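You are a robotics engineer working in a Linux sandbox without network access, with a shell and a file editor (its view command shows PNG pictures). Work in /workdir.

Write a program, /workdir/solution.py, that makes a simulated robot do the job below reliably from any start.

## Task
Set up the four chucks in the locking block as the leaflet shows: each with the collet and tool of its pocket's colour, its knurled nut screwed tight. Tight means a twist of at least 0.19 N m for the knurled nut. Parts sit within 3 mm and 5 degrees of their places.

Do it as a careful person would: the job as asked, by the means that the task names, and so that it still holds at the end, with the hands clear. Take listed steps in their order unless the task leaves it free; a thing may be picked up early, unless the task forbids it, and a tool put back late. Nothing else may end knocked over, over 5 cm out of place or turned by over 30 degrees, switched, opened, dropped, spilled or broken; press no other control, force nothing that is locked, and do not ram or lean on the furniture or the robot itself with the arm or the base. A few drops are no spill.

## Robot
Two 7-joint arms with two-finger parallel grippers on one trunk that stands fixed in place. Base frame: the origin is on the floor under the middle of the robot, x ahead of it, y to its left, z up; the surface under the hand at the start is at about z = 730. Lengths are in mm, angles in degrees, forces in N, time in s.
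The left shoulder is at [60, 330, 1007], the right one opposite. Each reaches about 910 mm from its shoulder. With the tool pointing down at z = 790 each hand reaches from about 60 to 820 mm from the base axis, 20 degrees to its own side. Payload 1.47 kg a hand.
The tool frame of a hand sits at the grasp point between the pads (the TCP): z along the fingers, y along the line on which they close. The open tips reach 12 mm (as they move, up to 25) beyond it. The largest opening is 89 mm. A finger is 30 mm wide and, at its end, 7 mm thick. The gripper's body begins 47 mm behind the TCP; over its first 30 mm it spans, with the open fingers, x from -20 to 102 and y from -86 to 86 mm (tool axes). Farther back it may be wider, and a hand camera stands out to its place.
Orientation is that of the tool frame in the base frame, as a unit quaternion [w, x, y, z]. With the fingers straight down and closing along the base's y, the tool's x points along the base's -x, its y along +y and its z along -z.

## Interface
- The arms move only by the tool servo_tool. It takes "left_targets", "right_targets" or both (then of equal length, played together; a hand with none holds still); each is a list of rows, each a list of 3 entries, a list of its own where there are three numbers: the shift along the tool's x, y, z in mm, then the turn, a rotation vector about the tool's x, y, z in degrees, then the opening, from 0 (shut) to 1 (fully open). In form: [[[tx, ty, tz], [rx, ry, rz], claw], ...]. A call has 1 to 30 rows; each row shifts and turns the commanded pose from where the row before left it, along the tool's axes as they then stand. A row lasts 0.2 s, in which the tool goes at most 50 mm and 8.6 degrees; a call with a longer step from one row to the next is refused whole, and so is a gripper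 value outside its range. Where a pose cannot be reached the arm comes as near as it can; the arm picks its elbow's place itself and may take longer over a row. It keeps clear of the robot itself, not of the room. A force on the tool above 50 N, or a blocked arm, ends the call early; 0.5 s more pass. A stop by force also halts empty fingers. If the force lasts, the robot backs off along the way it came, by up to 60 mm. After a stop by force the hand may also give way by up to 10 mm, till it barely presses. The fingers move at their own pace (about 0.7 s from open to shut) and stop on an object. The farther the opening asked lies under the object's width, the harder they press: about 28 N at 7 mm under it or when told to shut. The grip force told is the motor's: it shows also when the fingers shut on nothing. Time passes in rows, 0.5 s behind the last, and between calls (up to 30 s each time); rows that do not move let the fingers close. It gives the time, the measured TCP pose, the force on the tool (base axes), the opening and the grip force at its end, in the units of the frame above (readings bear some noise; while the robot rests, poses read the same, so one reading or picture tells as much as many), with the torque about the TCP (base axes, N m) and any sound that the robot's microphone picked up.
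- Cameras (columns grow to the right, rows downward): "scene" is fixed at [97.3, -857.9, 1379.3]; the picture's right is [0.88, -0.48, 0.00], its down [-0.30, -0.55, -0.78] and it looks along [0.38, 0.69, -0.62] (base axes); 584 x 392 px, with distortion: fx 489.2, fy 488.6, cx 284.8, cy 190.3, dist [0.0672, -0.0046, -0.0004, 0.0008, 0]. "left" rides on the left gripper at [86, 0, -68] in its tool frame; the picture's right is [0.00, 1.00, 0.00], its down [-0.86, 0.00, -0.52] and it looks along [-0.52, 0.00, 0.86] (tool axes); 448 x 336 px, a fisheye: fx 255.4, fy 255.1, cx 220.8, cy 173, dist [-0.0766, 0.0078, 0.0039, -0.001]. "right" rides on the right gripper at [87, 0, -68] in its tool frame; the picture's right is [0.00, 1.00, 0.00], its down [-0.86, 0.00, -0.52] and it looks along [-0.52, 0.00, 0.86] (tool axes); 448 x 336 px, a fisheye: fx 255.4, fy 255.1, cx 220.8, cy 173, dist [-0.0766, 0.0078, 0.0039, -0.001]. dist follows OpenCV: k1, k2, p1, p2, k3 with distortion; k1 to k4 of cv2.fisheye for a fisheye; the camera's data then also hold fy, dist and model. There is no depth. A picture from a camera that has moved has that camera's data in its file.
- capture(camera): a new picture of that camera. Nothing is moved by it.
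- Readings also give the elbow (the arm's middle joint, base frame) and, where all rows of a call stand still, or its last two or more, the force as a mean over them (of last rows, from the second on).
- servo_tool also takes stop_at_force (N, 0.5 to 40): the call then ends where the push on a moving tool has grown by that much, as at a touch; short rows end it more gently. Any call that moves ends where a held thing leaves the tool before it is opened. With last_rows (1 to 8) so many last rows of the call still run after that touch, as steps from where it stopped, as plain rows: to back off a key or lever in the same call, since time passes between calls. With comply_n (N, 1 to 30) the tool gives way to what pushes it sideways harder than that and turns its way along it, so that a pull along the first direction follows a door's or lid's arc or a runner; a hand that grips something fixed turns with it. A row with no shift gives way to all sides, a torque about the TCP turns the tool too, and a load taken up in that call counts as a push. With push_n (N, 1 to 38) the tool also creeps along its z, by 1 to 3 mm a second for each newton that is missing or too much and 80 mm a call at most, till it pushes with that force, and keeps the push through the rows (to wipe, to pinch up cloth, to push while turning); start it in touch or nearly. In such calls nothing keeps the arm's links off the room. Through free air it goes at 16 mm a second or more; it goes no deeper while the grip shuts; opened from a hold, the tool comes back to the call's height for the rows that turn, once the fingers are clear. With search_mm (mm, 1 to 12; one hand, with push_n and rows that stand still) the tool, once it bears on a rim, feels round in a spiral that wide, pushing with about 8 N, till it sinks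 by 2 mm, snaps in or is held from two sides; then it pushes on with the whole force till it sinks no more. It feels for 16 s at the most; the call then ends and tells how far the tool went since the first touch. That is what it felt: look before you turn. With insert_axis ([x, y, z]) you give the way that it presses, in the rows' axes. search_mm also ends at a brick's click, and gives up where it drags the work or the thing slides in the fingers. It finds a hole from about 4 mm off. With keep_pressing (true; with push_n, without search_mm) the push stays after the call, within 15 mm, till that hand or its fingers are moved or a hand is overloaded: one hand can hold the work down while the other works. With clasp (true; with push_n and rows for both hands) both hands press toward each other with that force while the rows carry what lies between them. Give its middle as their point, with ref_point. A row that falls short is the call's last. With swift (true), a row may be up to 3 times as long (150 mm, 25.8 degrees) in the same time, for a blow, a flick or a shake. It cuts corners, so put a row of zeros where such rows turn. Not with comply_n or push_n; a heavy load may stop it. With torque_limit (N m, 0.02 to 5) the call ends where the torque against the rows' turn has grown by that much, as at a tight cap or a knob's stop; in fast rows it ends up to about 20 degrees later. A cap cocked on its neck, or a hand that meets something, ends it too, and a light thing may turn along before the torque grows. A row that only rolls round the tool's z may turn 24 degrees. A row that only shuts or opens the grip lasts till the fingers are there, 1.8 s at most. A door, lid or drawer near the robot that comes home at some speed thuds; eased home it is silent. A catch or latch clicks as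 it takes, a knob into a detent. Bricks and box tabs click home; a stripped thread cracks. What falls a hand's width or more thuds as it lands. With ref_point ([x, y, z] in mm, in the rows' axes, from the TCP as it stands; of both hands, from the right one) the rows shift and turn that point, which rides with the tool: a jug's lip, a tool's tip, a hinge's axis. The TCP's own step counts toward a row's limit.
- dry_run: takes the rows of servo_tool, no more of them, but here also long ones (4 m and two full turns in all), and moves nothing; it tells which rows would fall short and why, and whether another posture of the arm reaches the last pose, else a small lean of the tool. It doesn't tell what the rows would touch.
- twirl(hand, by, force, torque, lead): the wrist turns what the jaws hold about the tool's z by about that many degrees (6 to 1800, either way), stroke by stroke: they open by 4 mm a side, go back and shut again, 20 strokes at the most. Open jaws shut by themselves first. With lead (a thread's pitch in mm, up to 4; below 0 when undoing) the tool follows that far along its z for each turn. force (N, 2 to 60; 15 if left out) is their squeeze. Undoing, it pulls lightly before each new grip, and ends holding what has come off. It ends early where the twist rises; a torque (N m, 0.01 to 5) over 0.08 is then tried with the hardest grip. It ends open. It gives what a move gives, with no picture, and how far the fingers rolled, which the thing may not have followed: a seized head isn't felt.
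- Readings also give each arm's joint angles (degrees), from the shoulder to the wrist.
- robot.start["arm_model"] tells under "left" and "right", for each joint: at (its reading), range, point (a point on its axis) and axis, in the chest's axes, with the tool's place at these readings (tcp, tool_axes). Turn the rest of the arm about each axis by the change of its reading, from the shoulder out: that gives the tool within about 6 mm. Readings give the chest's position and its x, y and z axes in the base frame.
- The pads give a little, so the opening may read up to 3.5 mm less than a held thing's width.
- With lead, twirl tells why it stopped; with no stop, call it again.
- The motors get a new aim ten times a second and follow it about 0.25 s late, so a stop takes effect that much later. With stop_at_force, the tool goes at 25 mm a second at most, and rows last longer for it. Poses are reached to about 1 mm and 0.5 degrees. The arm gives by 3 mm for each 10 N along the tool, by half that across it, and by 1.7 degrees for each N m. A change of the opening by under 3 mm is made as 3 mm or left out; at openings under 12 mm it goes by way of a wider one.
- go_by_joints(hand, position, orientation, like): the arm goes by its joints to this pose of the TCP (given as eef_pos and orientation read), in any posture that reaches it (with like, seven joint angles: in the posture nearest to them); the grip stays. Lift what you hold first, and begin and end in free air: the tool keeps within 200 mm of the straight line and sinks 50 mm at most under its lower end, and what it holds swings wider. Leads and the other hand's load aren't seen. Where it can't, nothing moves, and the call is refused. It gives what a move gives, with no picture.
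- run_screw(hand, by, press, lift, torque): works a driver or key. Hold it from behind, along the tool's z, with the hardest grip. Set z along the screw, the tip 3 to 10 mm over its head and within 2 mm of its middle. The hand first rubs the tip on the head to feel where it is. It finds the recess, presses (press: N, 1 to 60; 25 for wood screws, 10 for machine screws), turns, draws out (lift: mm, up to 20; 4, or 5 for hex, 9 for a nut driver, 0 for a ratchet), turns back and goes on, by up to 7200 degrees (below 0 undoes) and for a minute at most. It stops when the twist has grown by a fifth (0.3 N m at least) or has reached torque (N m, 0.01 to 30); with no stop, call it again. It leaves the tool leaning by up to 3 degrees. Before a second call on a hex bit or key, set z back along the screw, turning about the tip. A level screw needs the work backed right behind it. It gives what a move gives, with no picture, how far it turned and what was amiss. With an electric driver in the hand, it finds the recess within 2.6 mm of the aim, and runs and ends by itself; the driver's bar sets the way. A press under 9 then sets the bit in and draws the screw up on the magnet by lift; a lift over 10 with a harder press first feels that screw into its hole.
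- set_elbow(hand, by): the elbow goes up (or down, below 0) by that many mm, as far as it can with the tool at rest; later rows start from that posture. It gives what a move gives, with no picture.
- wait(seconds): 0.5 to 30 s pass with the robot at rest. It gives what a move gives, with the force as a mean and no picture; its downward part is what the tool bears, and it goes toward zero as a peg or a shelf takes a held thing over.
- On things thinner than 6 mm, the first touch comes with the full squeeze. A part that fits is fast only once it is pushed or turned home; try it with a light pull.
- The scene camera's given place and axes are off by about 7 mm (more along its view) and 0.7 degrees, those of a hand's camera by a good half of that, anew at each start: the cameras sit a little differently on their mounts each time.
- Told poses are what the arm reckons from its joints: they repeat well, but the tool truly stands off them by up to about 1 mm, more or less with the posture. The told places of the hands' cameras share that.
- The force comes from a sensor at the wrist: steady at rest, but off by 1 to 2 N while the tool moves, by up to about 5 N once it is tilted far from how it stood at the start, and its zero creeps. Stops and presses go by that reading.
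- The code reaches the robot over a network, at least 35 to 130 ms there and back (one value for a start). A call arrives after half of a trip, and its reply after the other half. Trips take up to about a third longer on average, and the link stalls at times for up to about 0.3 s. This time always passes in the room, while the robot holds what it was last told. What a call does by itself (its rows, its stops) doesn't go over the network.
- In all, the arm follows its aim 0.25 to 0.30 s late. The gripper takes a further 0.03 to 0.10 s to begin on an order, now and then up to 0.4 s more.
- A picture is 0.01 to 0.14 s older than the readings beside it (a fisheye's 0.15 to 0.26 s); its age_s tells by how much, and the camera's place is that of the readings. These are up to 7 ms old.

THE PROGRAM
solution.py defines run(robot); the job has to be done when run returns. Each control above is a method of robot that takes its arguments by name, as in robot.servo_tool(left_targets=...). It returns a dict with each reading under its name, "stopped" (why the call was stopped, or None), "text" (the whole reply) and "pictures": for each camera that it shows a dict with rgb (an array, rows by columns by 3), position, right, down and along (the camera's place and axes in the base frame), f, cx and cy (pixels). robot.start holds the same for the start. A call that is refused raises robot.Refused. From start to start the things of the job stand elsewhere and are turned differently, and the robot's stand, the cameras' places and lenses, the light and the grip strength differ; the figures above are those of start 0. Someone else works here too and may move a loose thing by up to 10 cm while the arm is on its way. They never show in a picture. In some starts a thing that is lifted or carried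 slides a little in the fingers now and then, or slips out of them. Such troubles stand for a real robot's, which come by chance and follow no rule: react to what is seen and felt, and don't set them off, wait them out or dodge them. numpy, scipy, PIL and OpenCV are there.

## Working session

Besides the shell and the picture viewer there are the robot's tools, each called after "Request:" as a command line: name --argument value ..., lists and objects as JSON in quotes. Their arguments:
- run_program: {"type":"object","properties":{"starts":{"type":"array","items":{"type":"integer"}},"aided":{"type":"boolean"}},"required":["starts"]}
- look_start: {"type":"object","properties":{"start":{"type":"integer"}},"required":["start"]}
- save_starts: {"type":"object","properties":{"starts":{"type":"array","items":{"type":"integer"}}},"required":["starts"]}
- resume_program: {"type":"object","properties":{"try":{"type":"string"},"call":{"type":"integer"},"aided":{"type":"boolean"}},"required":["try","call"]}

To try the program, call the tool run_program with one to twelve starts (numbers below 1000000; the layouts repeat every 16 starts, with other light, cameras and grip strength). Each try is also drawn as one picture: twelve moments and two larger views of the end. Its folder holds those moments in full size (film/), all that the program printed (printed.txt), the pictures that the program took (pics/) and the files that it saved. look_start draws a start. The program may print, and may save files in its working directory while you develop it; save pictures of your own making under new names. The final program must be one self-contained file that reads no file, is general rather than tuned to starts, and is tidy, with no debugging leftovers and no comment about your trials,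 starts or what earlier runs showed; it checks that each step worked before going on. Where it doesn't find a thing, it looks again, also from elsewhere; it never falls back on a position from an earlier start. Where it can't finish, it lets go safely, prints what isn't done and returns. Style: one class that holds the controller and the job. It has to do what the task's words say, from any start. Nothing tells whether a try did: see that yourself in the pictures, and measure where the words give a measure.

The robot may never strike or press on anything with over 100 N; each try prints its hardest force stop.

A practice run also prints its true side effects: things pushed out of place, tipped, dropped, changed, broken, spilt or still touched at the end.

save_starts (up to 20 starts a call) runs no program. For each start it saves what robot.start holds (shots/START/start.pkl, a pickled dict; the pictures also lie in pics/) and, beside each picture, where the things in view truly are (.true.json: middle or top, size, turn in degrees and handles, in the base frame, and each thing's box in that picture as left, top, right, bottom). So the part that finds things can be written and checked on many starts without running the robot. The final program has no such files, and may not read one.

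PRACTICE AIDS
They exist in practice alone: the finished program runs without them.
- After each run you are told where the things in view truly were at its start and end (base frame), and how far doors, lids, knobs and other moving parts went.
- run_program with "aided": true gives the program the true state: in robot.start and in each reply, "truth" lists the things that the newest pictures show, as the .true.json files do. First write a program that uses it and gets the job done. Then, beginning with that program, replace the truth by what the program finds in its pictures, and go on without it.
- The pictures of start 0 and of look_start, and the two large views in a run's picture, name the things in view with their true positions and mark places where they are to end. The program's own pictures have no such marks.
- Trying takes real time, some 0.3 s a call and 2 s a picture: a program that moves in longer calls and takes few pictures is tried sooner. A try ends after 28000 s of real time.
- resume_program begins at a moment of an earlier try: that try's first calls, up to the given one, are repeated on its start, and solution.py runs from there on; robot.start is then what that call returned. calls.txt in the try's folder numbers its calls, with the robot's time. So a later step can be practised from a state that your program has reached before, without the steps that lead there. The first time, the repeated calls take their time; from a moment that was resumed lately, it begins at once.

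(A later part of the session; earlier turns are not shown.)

View /workdir/runs/002_start1/pics/000_scene.png

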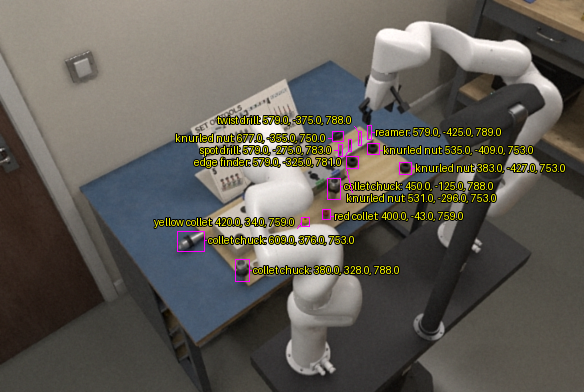

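```bash
cd /workdir; mkdir -p dev; cat > dev/truth.py <<'E'
import json,glob,sys
def truth(s):
    out={}
    for f in glob.glob(f'/workdir/shots/{s}/pics/*.true.json'):
        for t in json.load(open(f))['things']:
            out[(t['name'],tuple(t['centre']))]=t
    return [out[k] for k in sorted(out)]
if __name__=='__main__':
    for s in range(16):
        print('== start',s)
        for t in truth(s):
            print('  ',t['name'],t['centre'],t['size'],t['yaw'],t['tilt'],t['foot_top_z'],{k:v for k,v in t.items() if k not in('name','centre','size','yaw','tilt','foot_top_z','box')} or '')
E
python3 dev/truth.py
```

```text
== start 0
   blue collet [601.0, 140.0, 759.0] [25.0, 25.0, 34.0] 23.0 0 [742.0, 776.0] 
   collet chuck [306.0, 266.0, 788.0] [46.0, 43.0, 92.0] 93.0 0 [742.0, 834.0] 
   collet chuck [320.0, -81.0, 788.0] [46.0, 43.0, 92.0] 142.0 0 [742.0, 834.0] 
   collet chuck [378.0, 18.0, 788.0] [46.0, 43.0, 92.0] -18.0 0 [742.0, 834.0] 
   collet chuck [591.0, 55.0, 788.0] [46.0, 43.0, 92.0] 125.0 0 [742.0, 834.0] 
   edge finder [529.0, -325.0, 781.0] [10.0, 10.0, 78.0] -90.0 0 [742.0, 820.0] 
   green collet [373.0, 130.0, 759.0] [25.0, 25.0, 34.0] -14.0 0 [742.0, 776.0] 
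   knurled nut [321.0, -466.0, 753.0] [42.0, 42.0, 22.0] -29.0 0 [742.0, 764.0] 
   knurled nut [330.0, -189.0, 753.0] [42.0, 42.0, 22.0] 13.0 0 [742.0, 764.0] 
   knurled nut [450.0, -269.0, 753.0] [42.0, 42.0, 22.0] 124.0 0 [742.0, 764.0] 
   knurled nut [591.0, -179.0, 753.0] [42.0, 42.0, 22.0] -54.0 0 [742.0, 764.0] 
   reamer [529.0, -425.0, 789.0] [8.0, 8.0, 94.0] -90.0 0 [742.0, 836.0] 
   red collet [304.0, 209.0, 759.0] [25.0, 25.0, 34.0] 66.0 0 [742.0, 776.0] 
   spot drill [529.0, -275.0, 783.0] [12.0, 12.0, 82.0] -90.0 0 [742.0, 824.0] 
   twist drill [529.0, -375.0, 788.0] [6.0, 6.0, 92.0] -90.0 0 [742.0, 834.0] 
   yellow collet [387.0, -202.0, 759.0] [25.0, 25.0, 34.0] 56.0 0 [742.0, 776.0] 
== start 1
   blue collet [635.0, 129.0, 759.0] [25.0, 25.0, 34.0] -36.0 0 [742.0, 776.0] 
   collet chuck [338.0, 50.0, 776.0] [46.0, 43.0, 92.0] -127.0 0 [730.0, 822.0] 
   collet chuck [380.0, 328.0, 788.0] [46.0, 43.0, 92.0] 146.0 0 [742.0, 834.0] 
   collet chuck [450.0, -125.0, 788.0] [46.0, 43.0, 92.0] 31.0 0 [742.0, 834.0] 
   collet chuck [609.0, 376.0, 753.0] [46.0, 43.0, 92.0] 179.0 90 [721.0, 784.0] 
   edge finder [579.0, -325.0, 781.0] [10.0, 10.0, 78.0] -90.0 0 [742.0, 820.0] 
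   green collet [617.0, 49.0, 759.0] [25.0, 25.0, 34.0] -88.0 0 [742.0, 776.0] 
   knurled nut [383.0, -427.0, 753.0] [42.0, 42.0, 22.0] -117.0 0 [742.0, 764.0] 
   knurled nut [531.0, -296.0, 753.0] [42.0, 42.0, 22.0] -103.0 0 [742.0, 764.0] 
   knurled nut [535.0, -409.0, 753.0] [42.0, 42.0, 22.0] -158.0 0 [742.0, 764.0] 
   knurled nut [677.0, -355.0, 750.0] [42.0, 42.0, 22.0] -106.0 31 [727.0, 773.0] 
   reamer [579.0, -425.0, 789.0] [8.0, 8.0, 94.0] -90.0 0 [742.0, 836.0] 
   red collet [400.0, -43.0, 759.0] [25.0, 25.0, 34.0] -76.0 0 [742.0, 776.0] 
   spot drill [579.0, -275.0, 783.0] [12.0, 12.0, 82.0] -90.0 0 [742.0, 824.0] 
   twist drill [579.0, -375.0, 788.0] [6.0, 6.0, 92.0] -90.0 0 [742.0, 834.0] 
   yellow collet [420.0, 34.0, 759.0] [25.0, 25.0, 34.0] -99.0 0 [742.0, 776.0] 
== start 2
   blue collet [315.0, 174.0, 759.0] [25.0, 25.0, 34.0] -73.0 0 [742.0, 776.0] 
   collet chuck [373.0, 394.0, 776.0] [46.0, 43.0, 92.0] 22.0 0 [730.0, 822.0] 
   collet chuck [423.0, 430.0, 751.0] [46.0, 43.0, 92.0] 45.0 74 [712.0, 790.0] 
   collet chuck [581.0, 122.0, 788.0] [46.0, 43.0, 92.0] 179.0 0 [742.0, 834.0] 
   collet chuck [608.0, 351.0, 788.0] [46.0, 43.0, 92.0] 123.0 0 [742.0, 834.0] 
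   edge finder [529.0, -275.0, 781.0] [10.0, 10.0, 78.0] -90.0 0 [742.0, 820.0] 
   green collet [329.0, 12.0, 759.0] [25.0, 25.0, 34.0] -137.0 0 [742.0, 776.0] 
   knurled nut [288.0, -65.0, 749.0] [42.0, 42.0, 22.0] 127.0 26 [726.0, 772.0] 
   knurled nut [401.0, -68.0, 753.0] [42.0, 42.0, 22.0] 15.0 0 [742.0, 764.0] 
   knurled nut [419.0, -336.0, 753.0] [42.0, 42.0, 22.0] 12.0 0 [742.0, 764.0] 
   knurled nut [584.0, -261.0, 753.0] [42.0, 42.0, 22.0] -174.0 0 [742.0, 764.0] 
   reamer [529.0, -375.0, 789.0] [8.0, 8.0, 94.0] -90.0 0 [742.0, 836.0] 
   red collet [287.0, 385.0, 747.0] [25.0, 25.0, 34.0] -128.0 0 [730.0, 764.0] 
   spot drill [529.0, -225.0, 783.0] [12.0, 12.0, 82.0] -90.0 0 [742.0, 824.0] 
   twist drill [529.0, -325.0, 788.0] [6.0, 6.0, 92.0] -90.0 0 [742.0, 834.0] 
   yellow collet [286.0, 260.0, 747.0] [25.0, 25.0, 34.0] -25.0 0 [730.0, 764.0] 
== start 3
   blue collet [715.0, 20.0, 759.0] [25.0, 25.0, 34.0] 84.0 0 [742.0, 776.0] 
   collet chuck [428.0, 271.0, 788.0] [46.0, 43.0, 92.0] 154.0 0 [742.0, 834.0] 
   collet chuck [539.0, 125.0, 791.0] [46.0, 43.0, 92.0] -90.0 0 [745.0, 837.0] 
   collet chuck [610.0, 62.0, 786.0] [46.0, 43.0, 92.0] 180.0 28 [735.0, 838.0] 
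   collet chuck [675.0, -43.0, 788.0] [46.0, 43.0, 92.0] -162.0 0 [742.0, 834.0] 
   edge finder [629.0, -375.0, 781.0] [10.0, 10.0, 78.0] -90.0 0 [742.0, 820.0] 
   green collet [686.0, 118.0, 759.0] [25.0, 25.0, 34.0] 15.0 0 [742.0, 776.0] 
   knurled nut [387.0, -140.0, 749.0] [42.0, 42.0, 22.0] 80.0 24 [728.0, 769.0] 
   knurled nut [440.0, -227.0, 753.0] [42.0, 42.0, 22.0] 113.0 0 [742.0, 764.0] 
   knurled nut [442.0, -508.0, 753.0] [42.0, 42.0, 22.0] 61.0 0 [742.0, 764.0] 
   knurled nut [684.0, -165.0, 753.0] [42.0, 42.0, 22.0] -53.0 0 [742.0, 764.0] 
   reamer [629.0, -475.0, 789.0] [8.0, 8.0, 94.0] -90.0 0 [742.0, 836.0] 
   red collet [458.0, -132.0, 759.0] [25.0, 25.0, 34.0] -99.0 0 [742.0, 776.0] 
   spot drill [629.0, -325.0, 783.0] [12.0, 12.0, 82.0] -90.0 0 [742.0, 824.0] 
   twist drill [629.0, -425.0, 788.0] [6.0, 6.0, 92.0] -90.0 0 [742.0, 834.0] 
   yellow collet [419.0, -21.0, 759.0] [25.0, 25.0, 34.0] -90.0 0 [742.0, 776.0] 
== start 4
   blue collet [302.0, 324.0, 759.0] [25.0, 25.0, 34.0] -13.0 0 [742.0, 776.0] 
   collet chuck [518.0, 429.0, 788.0] [46.0, 43.0, 92.0] 146.0 0 [742.0, 834.0] 
   collet chuck [587.0, 186.0, 788.0] [46.0, 43.0, 92.0] 154.0 0 [742.0, 834.0] 
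   collet chuck [591.0, 85.0, 788.0] [46.0, 43.0, 92.0] 148.0 0 [742.0, 834.0] 
   collet chuck [664.0, 417.0, 752.0] [46.0, 43.0, 92.0] 92.0 80 [714.0, 790.0] 
   edge finder [529.0, -225.0, 781.0] [10.0, 10.0, 78.0] -90.0 0 [742.0, 820.0] 
   green collet [350.0, 73.0, 759.0] [25.0, 25.0, 34.0] -87.0 0 [742.0, 776.0] 
   knurled nut [340.0, -11.0, 753.0] [42.0, 42.0, 22.0] -29.0 0 [742.0, 764.0] 
   knurled nut [368.0, -100.0, 753.0] [42.0, 42.0, 22.0] -112.0 0 [742.0, 764.0] 
   knurled nut [439.0, -173.0, 753.0] [42.0, 42.0, 22.0] -105.0 0 [742.0, 764.0] 
   knurled nut [595.0, -345.0, 753.0] [42.0, 42.0, 22.0] 150.0 0 [742.0, 764.0] 
   reamer [529.0, -325.0, 789.0] [8.0, 8.0, 94.0] -90.0 0 [742.0, 836.0] 
   red collet [377.0, 228.0, 759.0] [25.0, 25.0, 34.0] 158.0 0 [742.0, 776.0] 
   spot drill [529.0, -175.0, 783.0] [12.0, 12.0, 82.0] -90.0 0 [742.0, 824.0] 
   twist drill [529.0, -275.0, 788.0] [6.0, 6.0, 92.0] -90.0 0 [742.0, 834.0] 
   yellow collet [404.0, 418.0, 759.0] [25.0, 25.0, 34.0] -153.0 0 [742.0, 776.0] 
== start 5
   blue collet [751.0, 351.0, 759.0] [25.0, 25.0, 34.0] -142.0 0 [742.0, 776.0] 
   collet chuck [433.0, 474.0, 776.0] [46.0, 43.0, 92.0] 143.0 0 [730.0, 822.0] 
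   collet chuck [456.0, 295.0, 788.0] [46.0, 43.0, 92.0] 177.0 0 [742.0, 834.0] 
   collet chuck [497.0, 103.0, 788.0] [46.0, 43.0, 92.0] 74.0 0 [742.0, 834.0] 
   collet chuck [753.0, 436.0, 788.0] [46.0, 43.0, 92.0] -159.0 0 [742.0, 834.0] 
   edge finder [679.0, -175.0, 781.0] [10.0, 10.0, 78.0] -90.0 0 [742.0, 820.0] 
   green collet [551.0, 99.0, 759.0] [25.0, 25.0, 34.0] 90.0 0 [742.0, 776.0] 
   knurled nut [530.0, 37.0, 753.0] [42.0, 42.0, 22.0] -105.0 0 [742.0, 764.0] 
   knurled nut [595.0, -271.0, 753.0] [42.0, 42.0, 22.0] -112.0 0 [742.0, 764.0] 
   knurled nut [746.0, 41.0, 753.0] [42.0, 42.0, 22.0] -165.0 0 [742.0, 764.0] 
   knurled nut [751.0, -183.0, 753.0] [42.0, 42.0, 22.0] -159.0 0 [742.0, 764.0] 
   reamer [679.0, -275.0, 789.0] [8.0, 8.0, 94.0] -90.0 0 [742.0, 836.0] 
   red collet [641.0, 273.0, 759.0] [25.0, 25.0, 34.0] 119.0 0 [742.0, 776.0] 
   spot drill [679.0, -125.0, 783.0] [12.0, 12.0, 82.0] -90.0 0 [742.0, 824.0] 
   twist drill [679.0, -225.0, 788.0] [6.0, 6.0, 92.0] -90.0 0 [742.0, 834.0] 
   yellow collet [450.0, 26.0, 759.0] [25.0, 25.0, 34.0] 39.0 0 [742.0, 776.0] 
== start 6
   blue collet [360.0, -118.0, 759.0] [25.0, 25.0, 34.0] -179.0 0 [742.0, 776.0] 
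   collet chuck [621.0, 68.0, 788.0] [46.0, 43.0, 92.0] -177.0 0 [742.0, 834.0] 
   collet chuck [643.0, -78.0, 788.0] [46.0, 43.0, 92.0] -28.0 0 [742.0, 834.0] 
   collet chuck [646.0, 268.0, 788.0] [46.0, 43.0, 92.0] 161.0 0 [742.0, 834.0] 
   collet chuck [659.0, 175.0, 788.0] [46.0, 43.0, 92.0] -117.0 0 [742.0, 834.0] 
   edge finder [579.0, -375.0, 781.0] [10.0, 10.0, 78.0] -90.0 0 [742.0, 820.0] 
   green collet [417.0, 265.0, 759.0] [25.0, 25.0, 34.0] -12.0 0 [742.0, 776.0] 
   knurled nut [342.0, -515.0, 748.0] [42.0, 42.0, 22.0] -151.0 22 [730.0, 766.0] 
   knurled nut [414.0, -312.0, 753.0] [42.0, 42.0, 22.0] 131.0 0 [742.0, 764.0] 
   knurled nut [522.0, -496.0, 753.0] [42.0, 42.0, 22.0] -158.0 0 [742.0, 764.0] 
   knurled nut [677.0, -464.0, 750.0] [42.0, 42.0, 22.0] -130.0 31 [725.0, 775.0] 
   reamer [579.0, -475.0, 789.0] [8.0, 8.0, 94.0] -90.0 0 [742.0, 836.0] 
   red collet [358.0, 173.0, 759.0] [25.0, 25.0, 34.0] -151.0 0 [742.0, 776.0] 
   spot drill [579.0, -325.0, 783.0] [12.0, 12.0, 82.0] -90.0 0 [742.0, 824.0] 
   twist drill [579.0, -425.0, 788.0] [6.0, 6.0, 92.0] -90.0 0 [742.0, 834.0] 
   yellow collet [464.0, -9.0, 759.0] [25.0, 25.0, 34.0] 57.0 0 [742.0, 776.0] 
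== start 7
   blue collet [556.0, -20.0, 759.0] [25.0, 25.0, 34.0] 145.0 0 [742.0, 776.0] 
   collet chuck [589.0, 275.0, 791.0] [46.0, 43.0, 92.0] -90.0 0 [745.0, 837.0] 
   collet chuck [706.0, 426.0, 788.0] [46.0, 43.0, 92.0] -142.0 0 [742.0, 834.0] 
   collet chuck [742.0, 327.0, 788.0] [46.0, 43.0, 92.0] 10.0 0 [742.0, 834.0] 
   collet chuck [747.0, 35.0, 788.0] [46.0, 43.0, 92.0] -118.0 0 [742.0, 834.0] 
   edge finder [679.0, -225.0, 781.0] [10.0, 10.0, 78.0] -90.0 0 [742.0, 820.0] 
   green collet [544.0, 441.0, 747.0] [25.0, 25.0, 34.0] 115.0 0 [730.0, 764.0] 
   knurled nut [451.0, 32.0, 753.0] [42.0, 42.0, 22.0] 55.0 0 [742.0, 764.0] 
   knurled nut [492.0, -94.0, 753.0] [42.0, 42.0, 22.0] 45.0 0 [742.0, 764.0] 
   knurled nut [579.0, -256.0, 753.0] [42.0, 42.0, 22.0] -26.0 0 [742.0, 764.0] 
   knurled nut [759.0, -310.0, 753.0] [42.0, 42.0, 22.0] 161.0 0 [742.0, 764.0] 
   reamer [679.0, -325.0, 789.0] [8.0, 8.0, 94.0] -90.0 0 [742.0, 836.0] 
   red collet [427.0, 370.0, 741.0] [25.0, 25.0, 34.0] 144.0 82 [722.0, 759.0] 
   spot drill [679.0, -175.0, 783.0] [12.0, 12.0, 82.0] -90.0 0 [742.0, 824.0] 
   twist drill [679.0, -275.0, 788.0] [6.0, 6.0, 92.0] -90.0 0 [742.0, 834.0] 
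   yellow collet [531.0, 254.0, 759.0] [25.0, 25.0, 34.0] 28.0 0 [742.0, 776.0] 
== start 8
   blue collet [387.0, 255.0, 759.0] [25.0, 25.0, 34.0] 153.0 0 [742.0, 776.0] 
   collet chuck [404.0, 28.0, 788.0] [46.0, 43.0, 92.0] -107.0 0 [742.0, 834.0] 
   collet chuck [414.0, 144.0, 763.0] [46.0, 43.0, 92.0] 150.0 74 [720.0, 806.0] 
   collet chuck [469.0, 376.0, 788.0] [46.0, 43.0, 92.0] 78.0 0 [742.0, 834.0] 
   collet chuck [667.0, 467.0, 751.0] [46.0, 43.0, 92.0] 120.0 74 [713.0, 790.0] 
   edge finder [529.0, -275.0, 781.0] [10.0, 10.0, 78.0] -90.0 0 [742.0, 820.0] 
   green collet [371.0, 348.0, 759.0] [25.0, 25.0, 34.0] -169.0 0 [742.0, 776.0] 
   knurled nut [337.0, -127.0, 753.0] [42.0, 42.0, 22.0] 11.0 0 [742.0, 764.0] 
   knurled nut [338.0, -407.0, 753.0] [42.0, 42.0, 22.0] -162.0 0 [742.0, 764.0] 
   knurled nut [345.0, -238.0, 753.0] [42.0, 42.0, 22.0] 63.0 0 [742.0, 764.0] 
   knurled nut [467.0, -259.0, 753.0] [42.0, 42.0, 22.0] 115.0 0 [742.0, 764.0] 
   reamer [529.0, -375.0, 789.0] [8.0, 8.0, 94.0] -90.0 0 [742.0, 836.0] 
   red collet [602.0, 90.0, 759.0] [25.0, 25.0, 34.0] 72.0 0 [742.0, 776.0] 
   spot drill [529.0, -225.0, 783.0] [12.0, 12.0, 82.0] -90.0 0 [742.0, 824.0] 
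   twist drill [529.0, -325.0, 788.0] [6.0, 6.0, 92.0] -90.0 0 [742.0, 834.0] 
   yellow collet [562.0, -32.0, 759.0] [25.0, 25.0, 34.0] 25.0 0 [742.0, 776.0] 
== start 9
   blue collet [528.0, 184.0, 759.0] [25.0, 25.0, 34.0] -50.0 0 [742.0, 776.0] 
   collet chuck [516.0, 24.0, 788.0] [46.0, 43.0, 92.0] -41.0 0 [742.0, 834.0] 
   collet chuck [549.0, 319.0, 788.0] [46.0, 43.0, 92.0] -117.0 0 [742.0, 834.0] 
   collet chuck [719.0, 47.0, 788.0] [46.0, 43.0, 92.0] -94.0 0 [742.0, 834.0] 
   collet chuck [759.0, 260.0, 788.0] [46.0, 43.0, 92.0] -45.0 0 [742.0, 834.0] 
   edge finder [679.0, -325.0, 781.0] [10.0, 10.0, 78.0] -90.0 0 [742.0, 820.0] 
   green collet [434.0, 151.0, 747.0] [25.0, 25.0, 34.0] -25.0 0 [730.0, 764.0] 
   knurled nut [454.0, -243.0, 753.0] [42.0, 42.0, 22.0] 150.0 0 [742.0, 764.0] 
   knurled nut [506.0, -412.0, 753.0] [42.0, 42.0, 22.0] -150.0 0 [742.0, 764.0] 
   knurled nut [543.0, -107.0, 753.0] [42.0, 42.0, 22.0] 143.0 0 [742.0, 764.0] 
   knurled nut [596.0, -478.0, 750.0] [42.0, 42.0, 22.0] -25.0 31 [726.0, 774.0] 
   reamer [679.0, -425.0, 789.0] [8.0, 8.0, 94.0] -90.0 0 [742.0, 836.0] 
   red collet [458.0, -45.0, 759.0] [25.0, 25.0, 34.0] 119.0 0 [742.0, 776.0] 
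   spot drill [679.0, -275.0, 783.0] [12.0, 12.0, 82.0] -90.0 0 [742.0, 824.0] 
   twist drill [679.0, -375.0, 788.0] [6.0, 6.0, 92.0] -90.0 0 [742.0, 834.0] 
   yellow collet [691.0, 345.0, 747.0] [25.0, 25.0, 34.0] -152.0 0 [730.0, 764.0] 
== start 10
   blue collet [649.0, -71.0, 759.0] [25.0, 25.0, 34.0] 119.0 0 [742.0, 776.0] 
   collet chuck [424.0, 15.0, 788.0] [46.0, 43.0, 92.0] -70.0 0 [742.0, 834.0] 
   collet chuck [628.0, 292.0, 776.0] [46.0, 43.0, 92.0] -11.0 0 [730.0, 822.0] 
   collet chuck [645.0, 22.0, 788.0] [46.0, 43.0, 92.0] -141.0 0 [742.0, 834.0] 
   collet chuck [657.0, 202.0, 788.0] [46.0, 43.0, 92.0] 144.0 0 [742.0, 834.0] 
   edge finder [579.0, -375.0, 781.0] [10.0, 10.0, 78.0] -90.0 0 [742.0, 820.0] 
   green collet [370.0, 271.0, 759.0] [25.0, 25.0, 34.0] 100.0 0 [742.0, 776.0] 
   knurled nut [378.0, -127.0, 753.0] [42.0, 42.0, 22.0] 119.0 0 [742.0, 764.0] 
   knurled nut [384.0, -331.0, 753.0] [42.0, 42.0, 22.0] -162.0 0 [742.0, 764.0] 
   knurled nut [444.0, -514.0, 753.0] [42.0, 42.0, 22.0] -147.0 0 [742.0, 764.0] 
   knurled nut [666.0, -387.0, 753.0] [42.0, 42.0, 22.0] -116.0 0 [742.0, 764.0] 
   reamer [579.0, -475.0, 789.0] [8.0, 8.0, 94.0] -90.0 0 [742.0, 836.0] 
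   red collet [533.0, 270.0, 759.0] [25.0, 25.0, 34.0] -103.0 0 [742.0, 776.0] 
   spot drill [579.0, -325.0, 783.0] [12.0, 12.0, 82.0] -90.0 0 [742.0, 824.0] 
   twist drill [579.0, -425.0, 788.0] [6.0, 6.0, 92.0] -90.0 0 [742.0, 834.0] 
   yellow collet [460.0, -103.0, 759.0] [25.0, 25.0, 34.0] 94.0 0 [742.0, 776.0] 
== start 11
   blue collet [379.0, 72.0, 759.0] [25.0, 25.0, 34.0] -109.0 0 [742.0, 776.0] 
   collet chuck [439.0, 410.0, 791.0] [46.0, 43.0, 92.0] -90.0 0 [745.0, 837.0] 
   collet chuck [449.0, 491.0, 776.0] [46.0, 43.0, 92.0] -76.0 0 [730.0, 822.0] 
   collet chuck [478.0, 500.0, 754.0] [46.0, 43.0, 92.0] -169.0 93 [724.0, 783.0] 
   collet chuck [608.0, 361.0, 788.0] [46.0, 43.0, 92.0] 67.0 0 [742.0, 834.0] 
   edge finder [529.0, -175.0, 781.0] [10.0, 10.0, 78.0] -90.0 0 [742.0, 820.0] 
   green collet [381.0, 189.0, 759.0] [25.0, 25.0, 34.0] 55.0 0 [742.0, 776.0] 
   knurled nut [287.0, -287.0, 748.0] [42.0, 42.0, 22.0] -167.0 24 [728.0, 769.0] 
   knurled nut [352.0, -138.0, 753.0] [42.0, 42.0, 22.0] -21.0 0 [742.0, 764.0] 
   knurled nut [459.0, -182.0, 753.0] [42.0, 42.0, 22.0] -48.0 0 [742.0, 764.0] 
   knurled nut [602.0, -116.0, 753.0] [42.0, 42.0, 22.0] 174.0 0 [742.0, 764.0] 
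   reamer [529.0, -275.0, 789.0] [8.0, 8.0, 94.0] -90.0 0 [742.0, 836.0] 
   red collet [306.0, 93.0, 759.0] [25.0, 25.0, 34.0] -174.0 0 [742.0, 776.0] 
   spot drill [529.0, -125.0, 783.0] [12.0, 12.0, 82.0] -90.0 0 [742.0, 824.0] 
   twist drill [529.0, -225.0, 788.0] [6.0, 6.0, 92.0] -90.0 0 [742.0, 834.0] 
   yellow collet [279.0, 210.0, 741.0] [25.0, 25.0, 34.0] 73.0 82 [722.0, 759.0] 
== start 12
   blue collet [612.0, -11.0, 759.0] [25.0, 25.0, 34.0] 38.0 0 [742.0, 776.0] 
   collet chuck [333.0, 234.0, 776.0] [46.0, 43.0, 92.0] -13.0 0 [730.0, 822.0] 
   collet chuck [414.0, 299.0, 788.0] [46.0, 43.0, 92.0] 61.0 0 [742.0, 834.0] 
   collet chuck [459.0, 75.0, 788.0] [46.0, 43.0, 92.0] -14.0 0 [742.0, 834.0] 
   collet chuck [634.0, 90.0, 788.0] [46.0, 43.0, 92.0] 120.0 0 [742.0, 834.0] 
   edge finder [579.0, -325.0, 781.0] [10.0, 10.0, 78.0] -90.0 0 [742.0, 820.0] 
   green collet [392.0, 17.0, 759.0] [25.0, 25.0, 34.0] 2.0 0 [742.0, 776.0] 
   knurled nut [337.0, -319.0, 749.0] [42.0, 42.0, 22.0] -116.0 24 [727.0, 770.0] 
   knurled nut [365.0, -116.0, 753.0] [42.0, 42.0, 22.0] 153.0 0 [742.0, 764.0] 
   knurled nut [368.0, -210.0, 753.0] [42.0, 42.0, 22.0] -133.0 0 [742.0, 764.0] 
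   knurled nut [553.0, -479.0, 750.0] [42.0, 42.0, 22.0] 134.0 29 [726.0, 774.0] 
   reamer [579.0, -425.0, 789.0] [8.0, 8.0, 94.0] -90.0 0 [742.0, 836.0] 
   red collet [325.0, 160.0, 741.0] [25.0, 25.0, 34.0] 103.0 82 [722.0, 759.0] 
   spot drill [579.0, -275.0, 783.0] [12.0, 12.0, 82.0] -90.0 0 [742.0, 824.0] 
   twist drill [579.0, -375.0, 788.0] [6.0, 6.0, 92.0] -90.0 0 [742.0, 834.0] 
   yellow collet [632.0, 310.0, 759.0] [25.0, 25.0, 34.0] 60.0 0 [742.0, 776.0] 
== start 13
   blue collet [455.0, -125.0, 759.0] [25.0, 25.0, 34.0] -172.0 0 [742.0, 776.0] 
   collet chuck [408.0, 27.0, 788.0] [46.0, 43.0, 92.0] 85.0 0 [742.0, 834.0] 
   collet chuck [662.0, 327.0, 788.0] [46.0, 43.0, 92.0] -78.0 0 [742.0, 834.0] 
   collet chuck [664.0, 403.0, 750.0] [46.0, 43.0, 92.0] -6.0 75 [718.0, 783.0] 
   collet chuck [701.0, 187.0, 788.0] [46.0, 43.0, 92.0] 93.0 0 [742.0, 834.0] 
   edge finder [629.0, -325.0, 781.0] [10.0, 10.0, 78.0] -90.0 0 [742.0, 820.0] 
   green collet [486.0, 255.0, 759.0] [25.0, 25.0, 34.0] -23.0 0 [742.0, 776.0] 
   knurled nut [533.0, -304.0, 753.0] [42.0, 42.0, 22.0] 42.0 0 [742.0, 764.0] 
   knurled nut [560.0, -480.0, 749.0] [42.0, 42.0, 22.0] -11.0 28 [728.0, 771.0] 
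   knurled nut [677.0, -304.0, 753.0] [42.0, 42.0, 22.0] 71.0 0 [742.0, 764.0] 
   knurled nut [701.0, -58.0, 753.0] [42.0, 42.0, 22.0] -156.0 0 [742.0, 764.0] 
   reamer [629.0, -425.0, 789.0] [8.0, 8.0, 94.0] -90.0 0 [742.0, 836.0] 
   red collet [374.0, 255.0, 741.0] [25.0, 25.0, 34.0] -64.0 82 [722.0, 759.0] 
   spot drill [629.0, -275.0, 783.0] [12.0, 12.0, 82.0] -90.0 0 [742.0, 824.0] 
   twist drill [629.0, -375.0, 788.0] [6.0, 6.0, 92.0] -90.0 0 [742.0, 834.0] 
   yellow collet [481.0, -224.0, 759.0] [25.0, 25.0, 34.0] 125.0 0 [742.0, 776.0] 
== start 14
   blue collet [366.0, 32.0, 759.0] [25.0, 25.0, 34.0] -110.0 0 [742.0, 776.0] 
   collet chuck [287.0, 224.0, 776.0] [46.0, 43.0, 92.0] -44.0 0 [730.0, 822.0] 
   collet chuck [439.0, 360.0, 791.0] [46.0, 43.0, 92.0] -90.0 0 [745.0, 837.0] 
   collet chuck [520.0, 212.0, 787.0] [46.0, 43.0, 92.0] -175.0 24 [735.0, 840.0] 
   collet chuck [558.0, 421.0, 788.0] [46.0, 43.0, 92.0] -14.0 0 [742.0, 834.0] 
   edge finder [529.0, -225.0, 781.0] [10.0, 10.0, 78.0] -90.0 0 [742.0, 820.0] 
   green collet [300.0, 415.0, 759.0] [25.0, 25.0, 34.0] -91.0 0 [742.0, 776.0] 
   knurled nut [286.0, -160.0, 748.0] [42.0, 42.0, 22.0] -15.0 24 [728.0, 768.0] 
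   knurled nut [347.0, -296.0, 753.0] [42.0, 42.0, 22.0] 30.0 0 [742.0, 764.0] 
   knurled nut [450.0, -381.0, 749.0] [42.0, 42.0, 22.0] -24.0 26 [727.0, 771.0] 
   knurled nut [600.0, -383.0, 748.0] [42.0, 42.0, 22.0] -172.0 23 [729.0, 768.0] 
   reamer [529.0, -325.0, 789.0] [8.0, 8.0, 94.0] -90.0 0 [742.0, 836.0] 
   red collet [497.0, 427.0, 759.0] [25.0, 25.0, 34.0] 136.0 0 [742.0, 776.0] 
   spot drill [529.0, -175.0, 783.0] [12.0, 12.0, 82.0] -90.0 0 [742.0, 824.0] 
   twist drill [529.0, -275.0, 788.0] [6.0, 6.0, 92.0] -90.0 0 [742.0, 834.0] 
   yellow collet [350.0, -96.0, 759.0] [25.0, 25.0, 34.0] -121.0 0 [742.0, 776.0] 
== start 15
   blue collet [519.0, -34.0, 759.0] [25.0, 25.0, 34.0] -16.0 0 [742.0, 776.0] 
   collet chuck [459.0, 99.0, 788.0] [46.0, 43.0, 92.0] -136.0 0 [742.0, 834.0] 
   collet chuck [589.0, 125.0, 791.0] [46.0, 43.0, 92.0] -90.0 0 [745.0, 837.0] 
   collet chuck [746.0, 51.0, 788.0] [46.0, 43.0, 92.0] -14.0 0 [742.0, 834.0] 
   collet chuck [746.0, 131.0, 788.0] [46.0, 43.0, 92.0] -132.0 0 [742.0, 834.0] 
   edge finder [679.0, -375.0, 781.0] [10.0, 10.0, 78.0] -90.0 0 [742.0, 820.0] 
   green collet [694.0, 265.0, 759.0] [25.0, 25.0, 34.0] 30.0 0 [742.0, 776.0] 
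   knurled nut [435.0, -45.0, 748.0] [42.0, 42.0, 22.0] -18.0 23 [728.0, 768.0] 
   knurled nut [456.0, -514.0, 750.0] [42.0, 42.0, 22.0] -46.0 31 [730.0, 771.0] 
   knurled nut [537.0, -156.0, 753.0] [42.0, 42.0, 22.0] -128.0 0 [742.0, 764.0] 
   knurled nut [681.0, -536.0, 748.0] [42.0, 42.0, 22.0] 105.0 22 [728.0, 767.0] 
   reamer [679.0, -475.0, 789.0] [8.0, 8.0, 94.0] -90.0 0 [742.0, 836.0] 
   red collet [563.0, -67.0, 759.0] [25.0, 25.0, 34.0] -103.0 0 [742.0, 776.0] 
   spot drill [679.0, -325.0, 783.0] [12.0, 12.0, 82.0] -90.0 0 [742.0, 824.0] 
   twist drill [679.0, -425.0, 788.0] [6.0, 6.0, 92.0] -90.0 0 [742.0, 834.0] 
   yellow collet [765.0, 226.0, 759.0] [25.0, 25.0, 34.0] 83.0 0 [742.0, 776.0] 
```

```bash
cd /workdir; python3 -c "
import pickle,numpy as np,cv2
for g in range(4):
    ims=[]
    for s in range(4*g,4*g+4):
        d=pickle.load(open(f'shots/{s}/start.pkl','rb'))
        P=d['pictures']
        print(s,{c:(P[c]['rgb'].shape,P[c]['f']) for c in P},P['scene']['position'],d['left_eef_pos'],d['right_eef_pos'],d['chest position'])
        row=[]
        for c in ['scene','right','left']:
            im=P[c]['rgb']; im=cv2.resize(im,(int(im.shape[1]*392/im.shape[0]),392)); row.append(im)
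        r=np.hstack(row); r=cv2.resize(r,(1630,392)); cv2.putText(r,str(s),(5,25),0,1,(255,255,0),2)
        ims.append(r)
    cv2.imwrite(f'dev/sheet{g}.png',np.vstack(ims)[:,:,::-1])
"
```

```text
0 {'scene': ((392, 584, 3), 489.2), 'right': ((336, 448, 3), 255.4), 'left': ((336, 448, 3), 255.4)} [  97.3 -857.9 1379.3] [440.1, 143.1, 1010.4] [409.5, -215.1, 1032.6] [-0.1, -0.1, 1007.0]
1 {'scene': ((392, 584, 3), 533.6), 'right': ((336, 448, 3), 255.4), 'left': ((336, 448, 3), 255.4)} [-434.2  783.6 2205.8] [429.3, 172.2, 1001.5] [398.3, -237.1, 1110.1] [-0.0, 0.1, 1007.0]
2 {'scene': ((392, 584, 3), 533.6), 'right': ((336, 448, 3), 255.4), 'left': ((336, 448, 3), 255.4)} [  292.9 -1053.1  1586.3] [385.5, 254.4, 1065.1] [450.1, -107.1, 1032.9] [0.1, -0.1, 1007.1]
3 {'scene': ((392, 584, 3), 445.2), 'right': ((336, 448, 3), 255.4), 'left': ((336, 448, 3), 255.4)} [ 104.9 -819.5 1436.8] [426.8, 178.3, 1028.0] [432.8, -163.8, 1023.9] [0.2, -0.1, 1006.9]
4 {'scene': ((392, 584, 3), 532.5), 'right': ((336, 448, 3), 255.4), 'left': ((336, 448, 3), 255.4)} [ 192.4  957.8 1164.6] [372.9, 273.8, 1104.3] [451.2, -104.4, 1014.8] [-0.0, 0.1, 1007.1]
5 {'scene': ((392, 584, 3), 533.6), 'right': ((336, 448, 3), 255.4), 'left': ((336, 448, 3), 255.4)} [ -53.1 1226.7 2049.8] [466.6, 386.0, 1004.9] [537.5, -53.4, 1032.4] [0.0, 0.1, 1007.0]
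6 {'scene': ((392, 584, 3), 479.6), 'right': ((336, 448, 3), 255.4), 'left': ((336, 448, 3), 255.4)} [ 298.9  107.2 1828. ] [452.0, 99.0, 1008.6] [380.1, -263.7, 1086.4] [-0.1, -0.0, 1007.1]
7 {'scene': ((392, 584, 3), 363.3), 'right': ((336, 448, 3), 255.4), 'left': ((336, 448, 3), 255.4)} [ 486.4 -539.7 1627.2] [373.7, 273.3, 1095.8] [386.9, -57.2, 1099.0] [0.0, 0.0, 1006.8]
8 {'scene': ((392, 584, 3), 533.6), 'right': ((336, 448, 3), 255.4), 'left': ((336, 448, 3), 255.4)} [  34.1  740.9 2062. ] [376.2, 269.5, 1076.3] [485.5, -106.3, 1004.7] [0.0, 0.2, 1006.7]
9 {'scene': ((392, 584, 3), 520.1), 'right': ((336, 448, 3), 255.4), 'left': ((336, 448, 3), 255.4)} [ 133.  -693.9 1977.9] [424.2, 186.4, 1031.1] [420.4, -193.5, 1068.6] [-0.1, -0.0, 1007.0]
10 {'scene': ((392, 584, 3), 466.8), 'right': ((336, 448, 3), 255.4), 'left': ((336, 448, 3), 255.4)} [  25.2  625.  1299.6] [443.5, 132.8, 1051.4] [475.3, -314.7, 1002.5] [0.1, 0.0, 1006.9]
11 {'scene': ((392, 584, 3), 533.6), 'right': ((336, 448, 3), 255.4), 'left': ((336, 448, 3), 255.4)} [  44.2  937.6 1150.7] [360.1, 389.4, 1095.7] [462.8, -13.2, 1079.2] [0.0, -0.1, 1007.1]
12 {'scene': ((392, 584, 3), 423.9), 'right': ((336, 448, 3), 255.4), 'left': ((336, 448, 3), 255.4)} [   4.3  361.3 1654.8] [544.9, 317.2, 1029.8] [374.8, -113.4, 1098.4] [-0.1, -0.0, 1007.1]
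13 {'scene': ((392, 584, 3), 361.7), 'right': ((336, 448, 3), 255.4), 'left': ((336, 448, 3), 255.4)} [ 377.8 -795.9 1493.1] [410.6, 214.2, 1048.5] [428.8, -173.9, 1055.0] [0.1, 0.1, 1007.0]
14 {'scene': ((392, 584, 3), 514.0), 'right': ((336, 448, 3), 255.4), 'left': ((336, 448, 3), 255.4)} [ 211.2  945.9 1099.5] [379.5, 265.2, 1073.7] [460.7, -39.9, 1017.6] [-0.0, -0.1, 1007.1]
15 {'scene': ((392, 584, 3), 505.9), 'right': ((336, 448, 3), 255.4), 'left': ((336, 448, 3), 255.4)} [ 134.3 -805.3 1968.3] [451.1, 103.9, 1016.2] [407.5, -219.4, 1080.5] [-0.2, 0.0, 1007.0]
```

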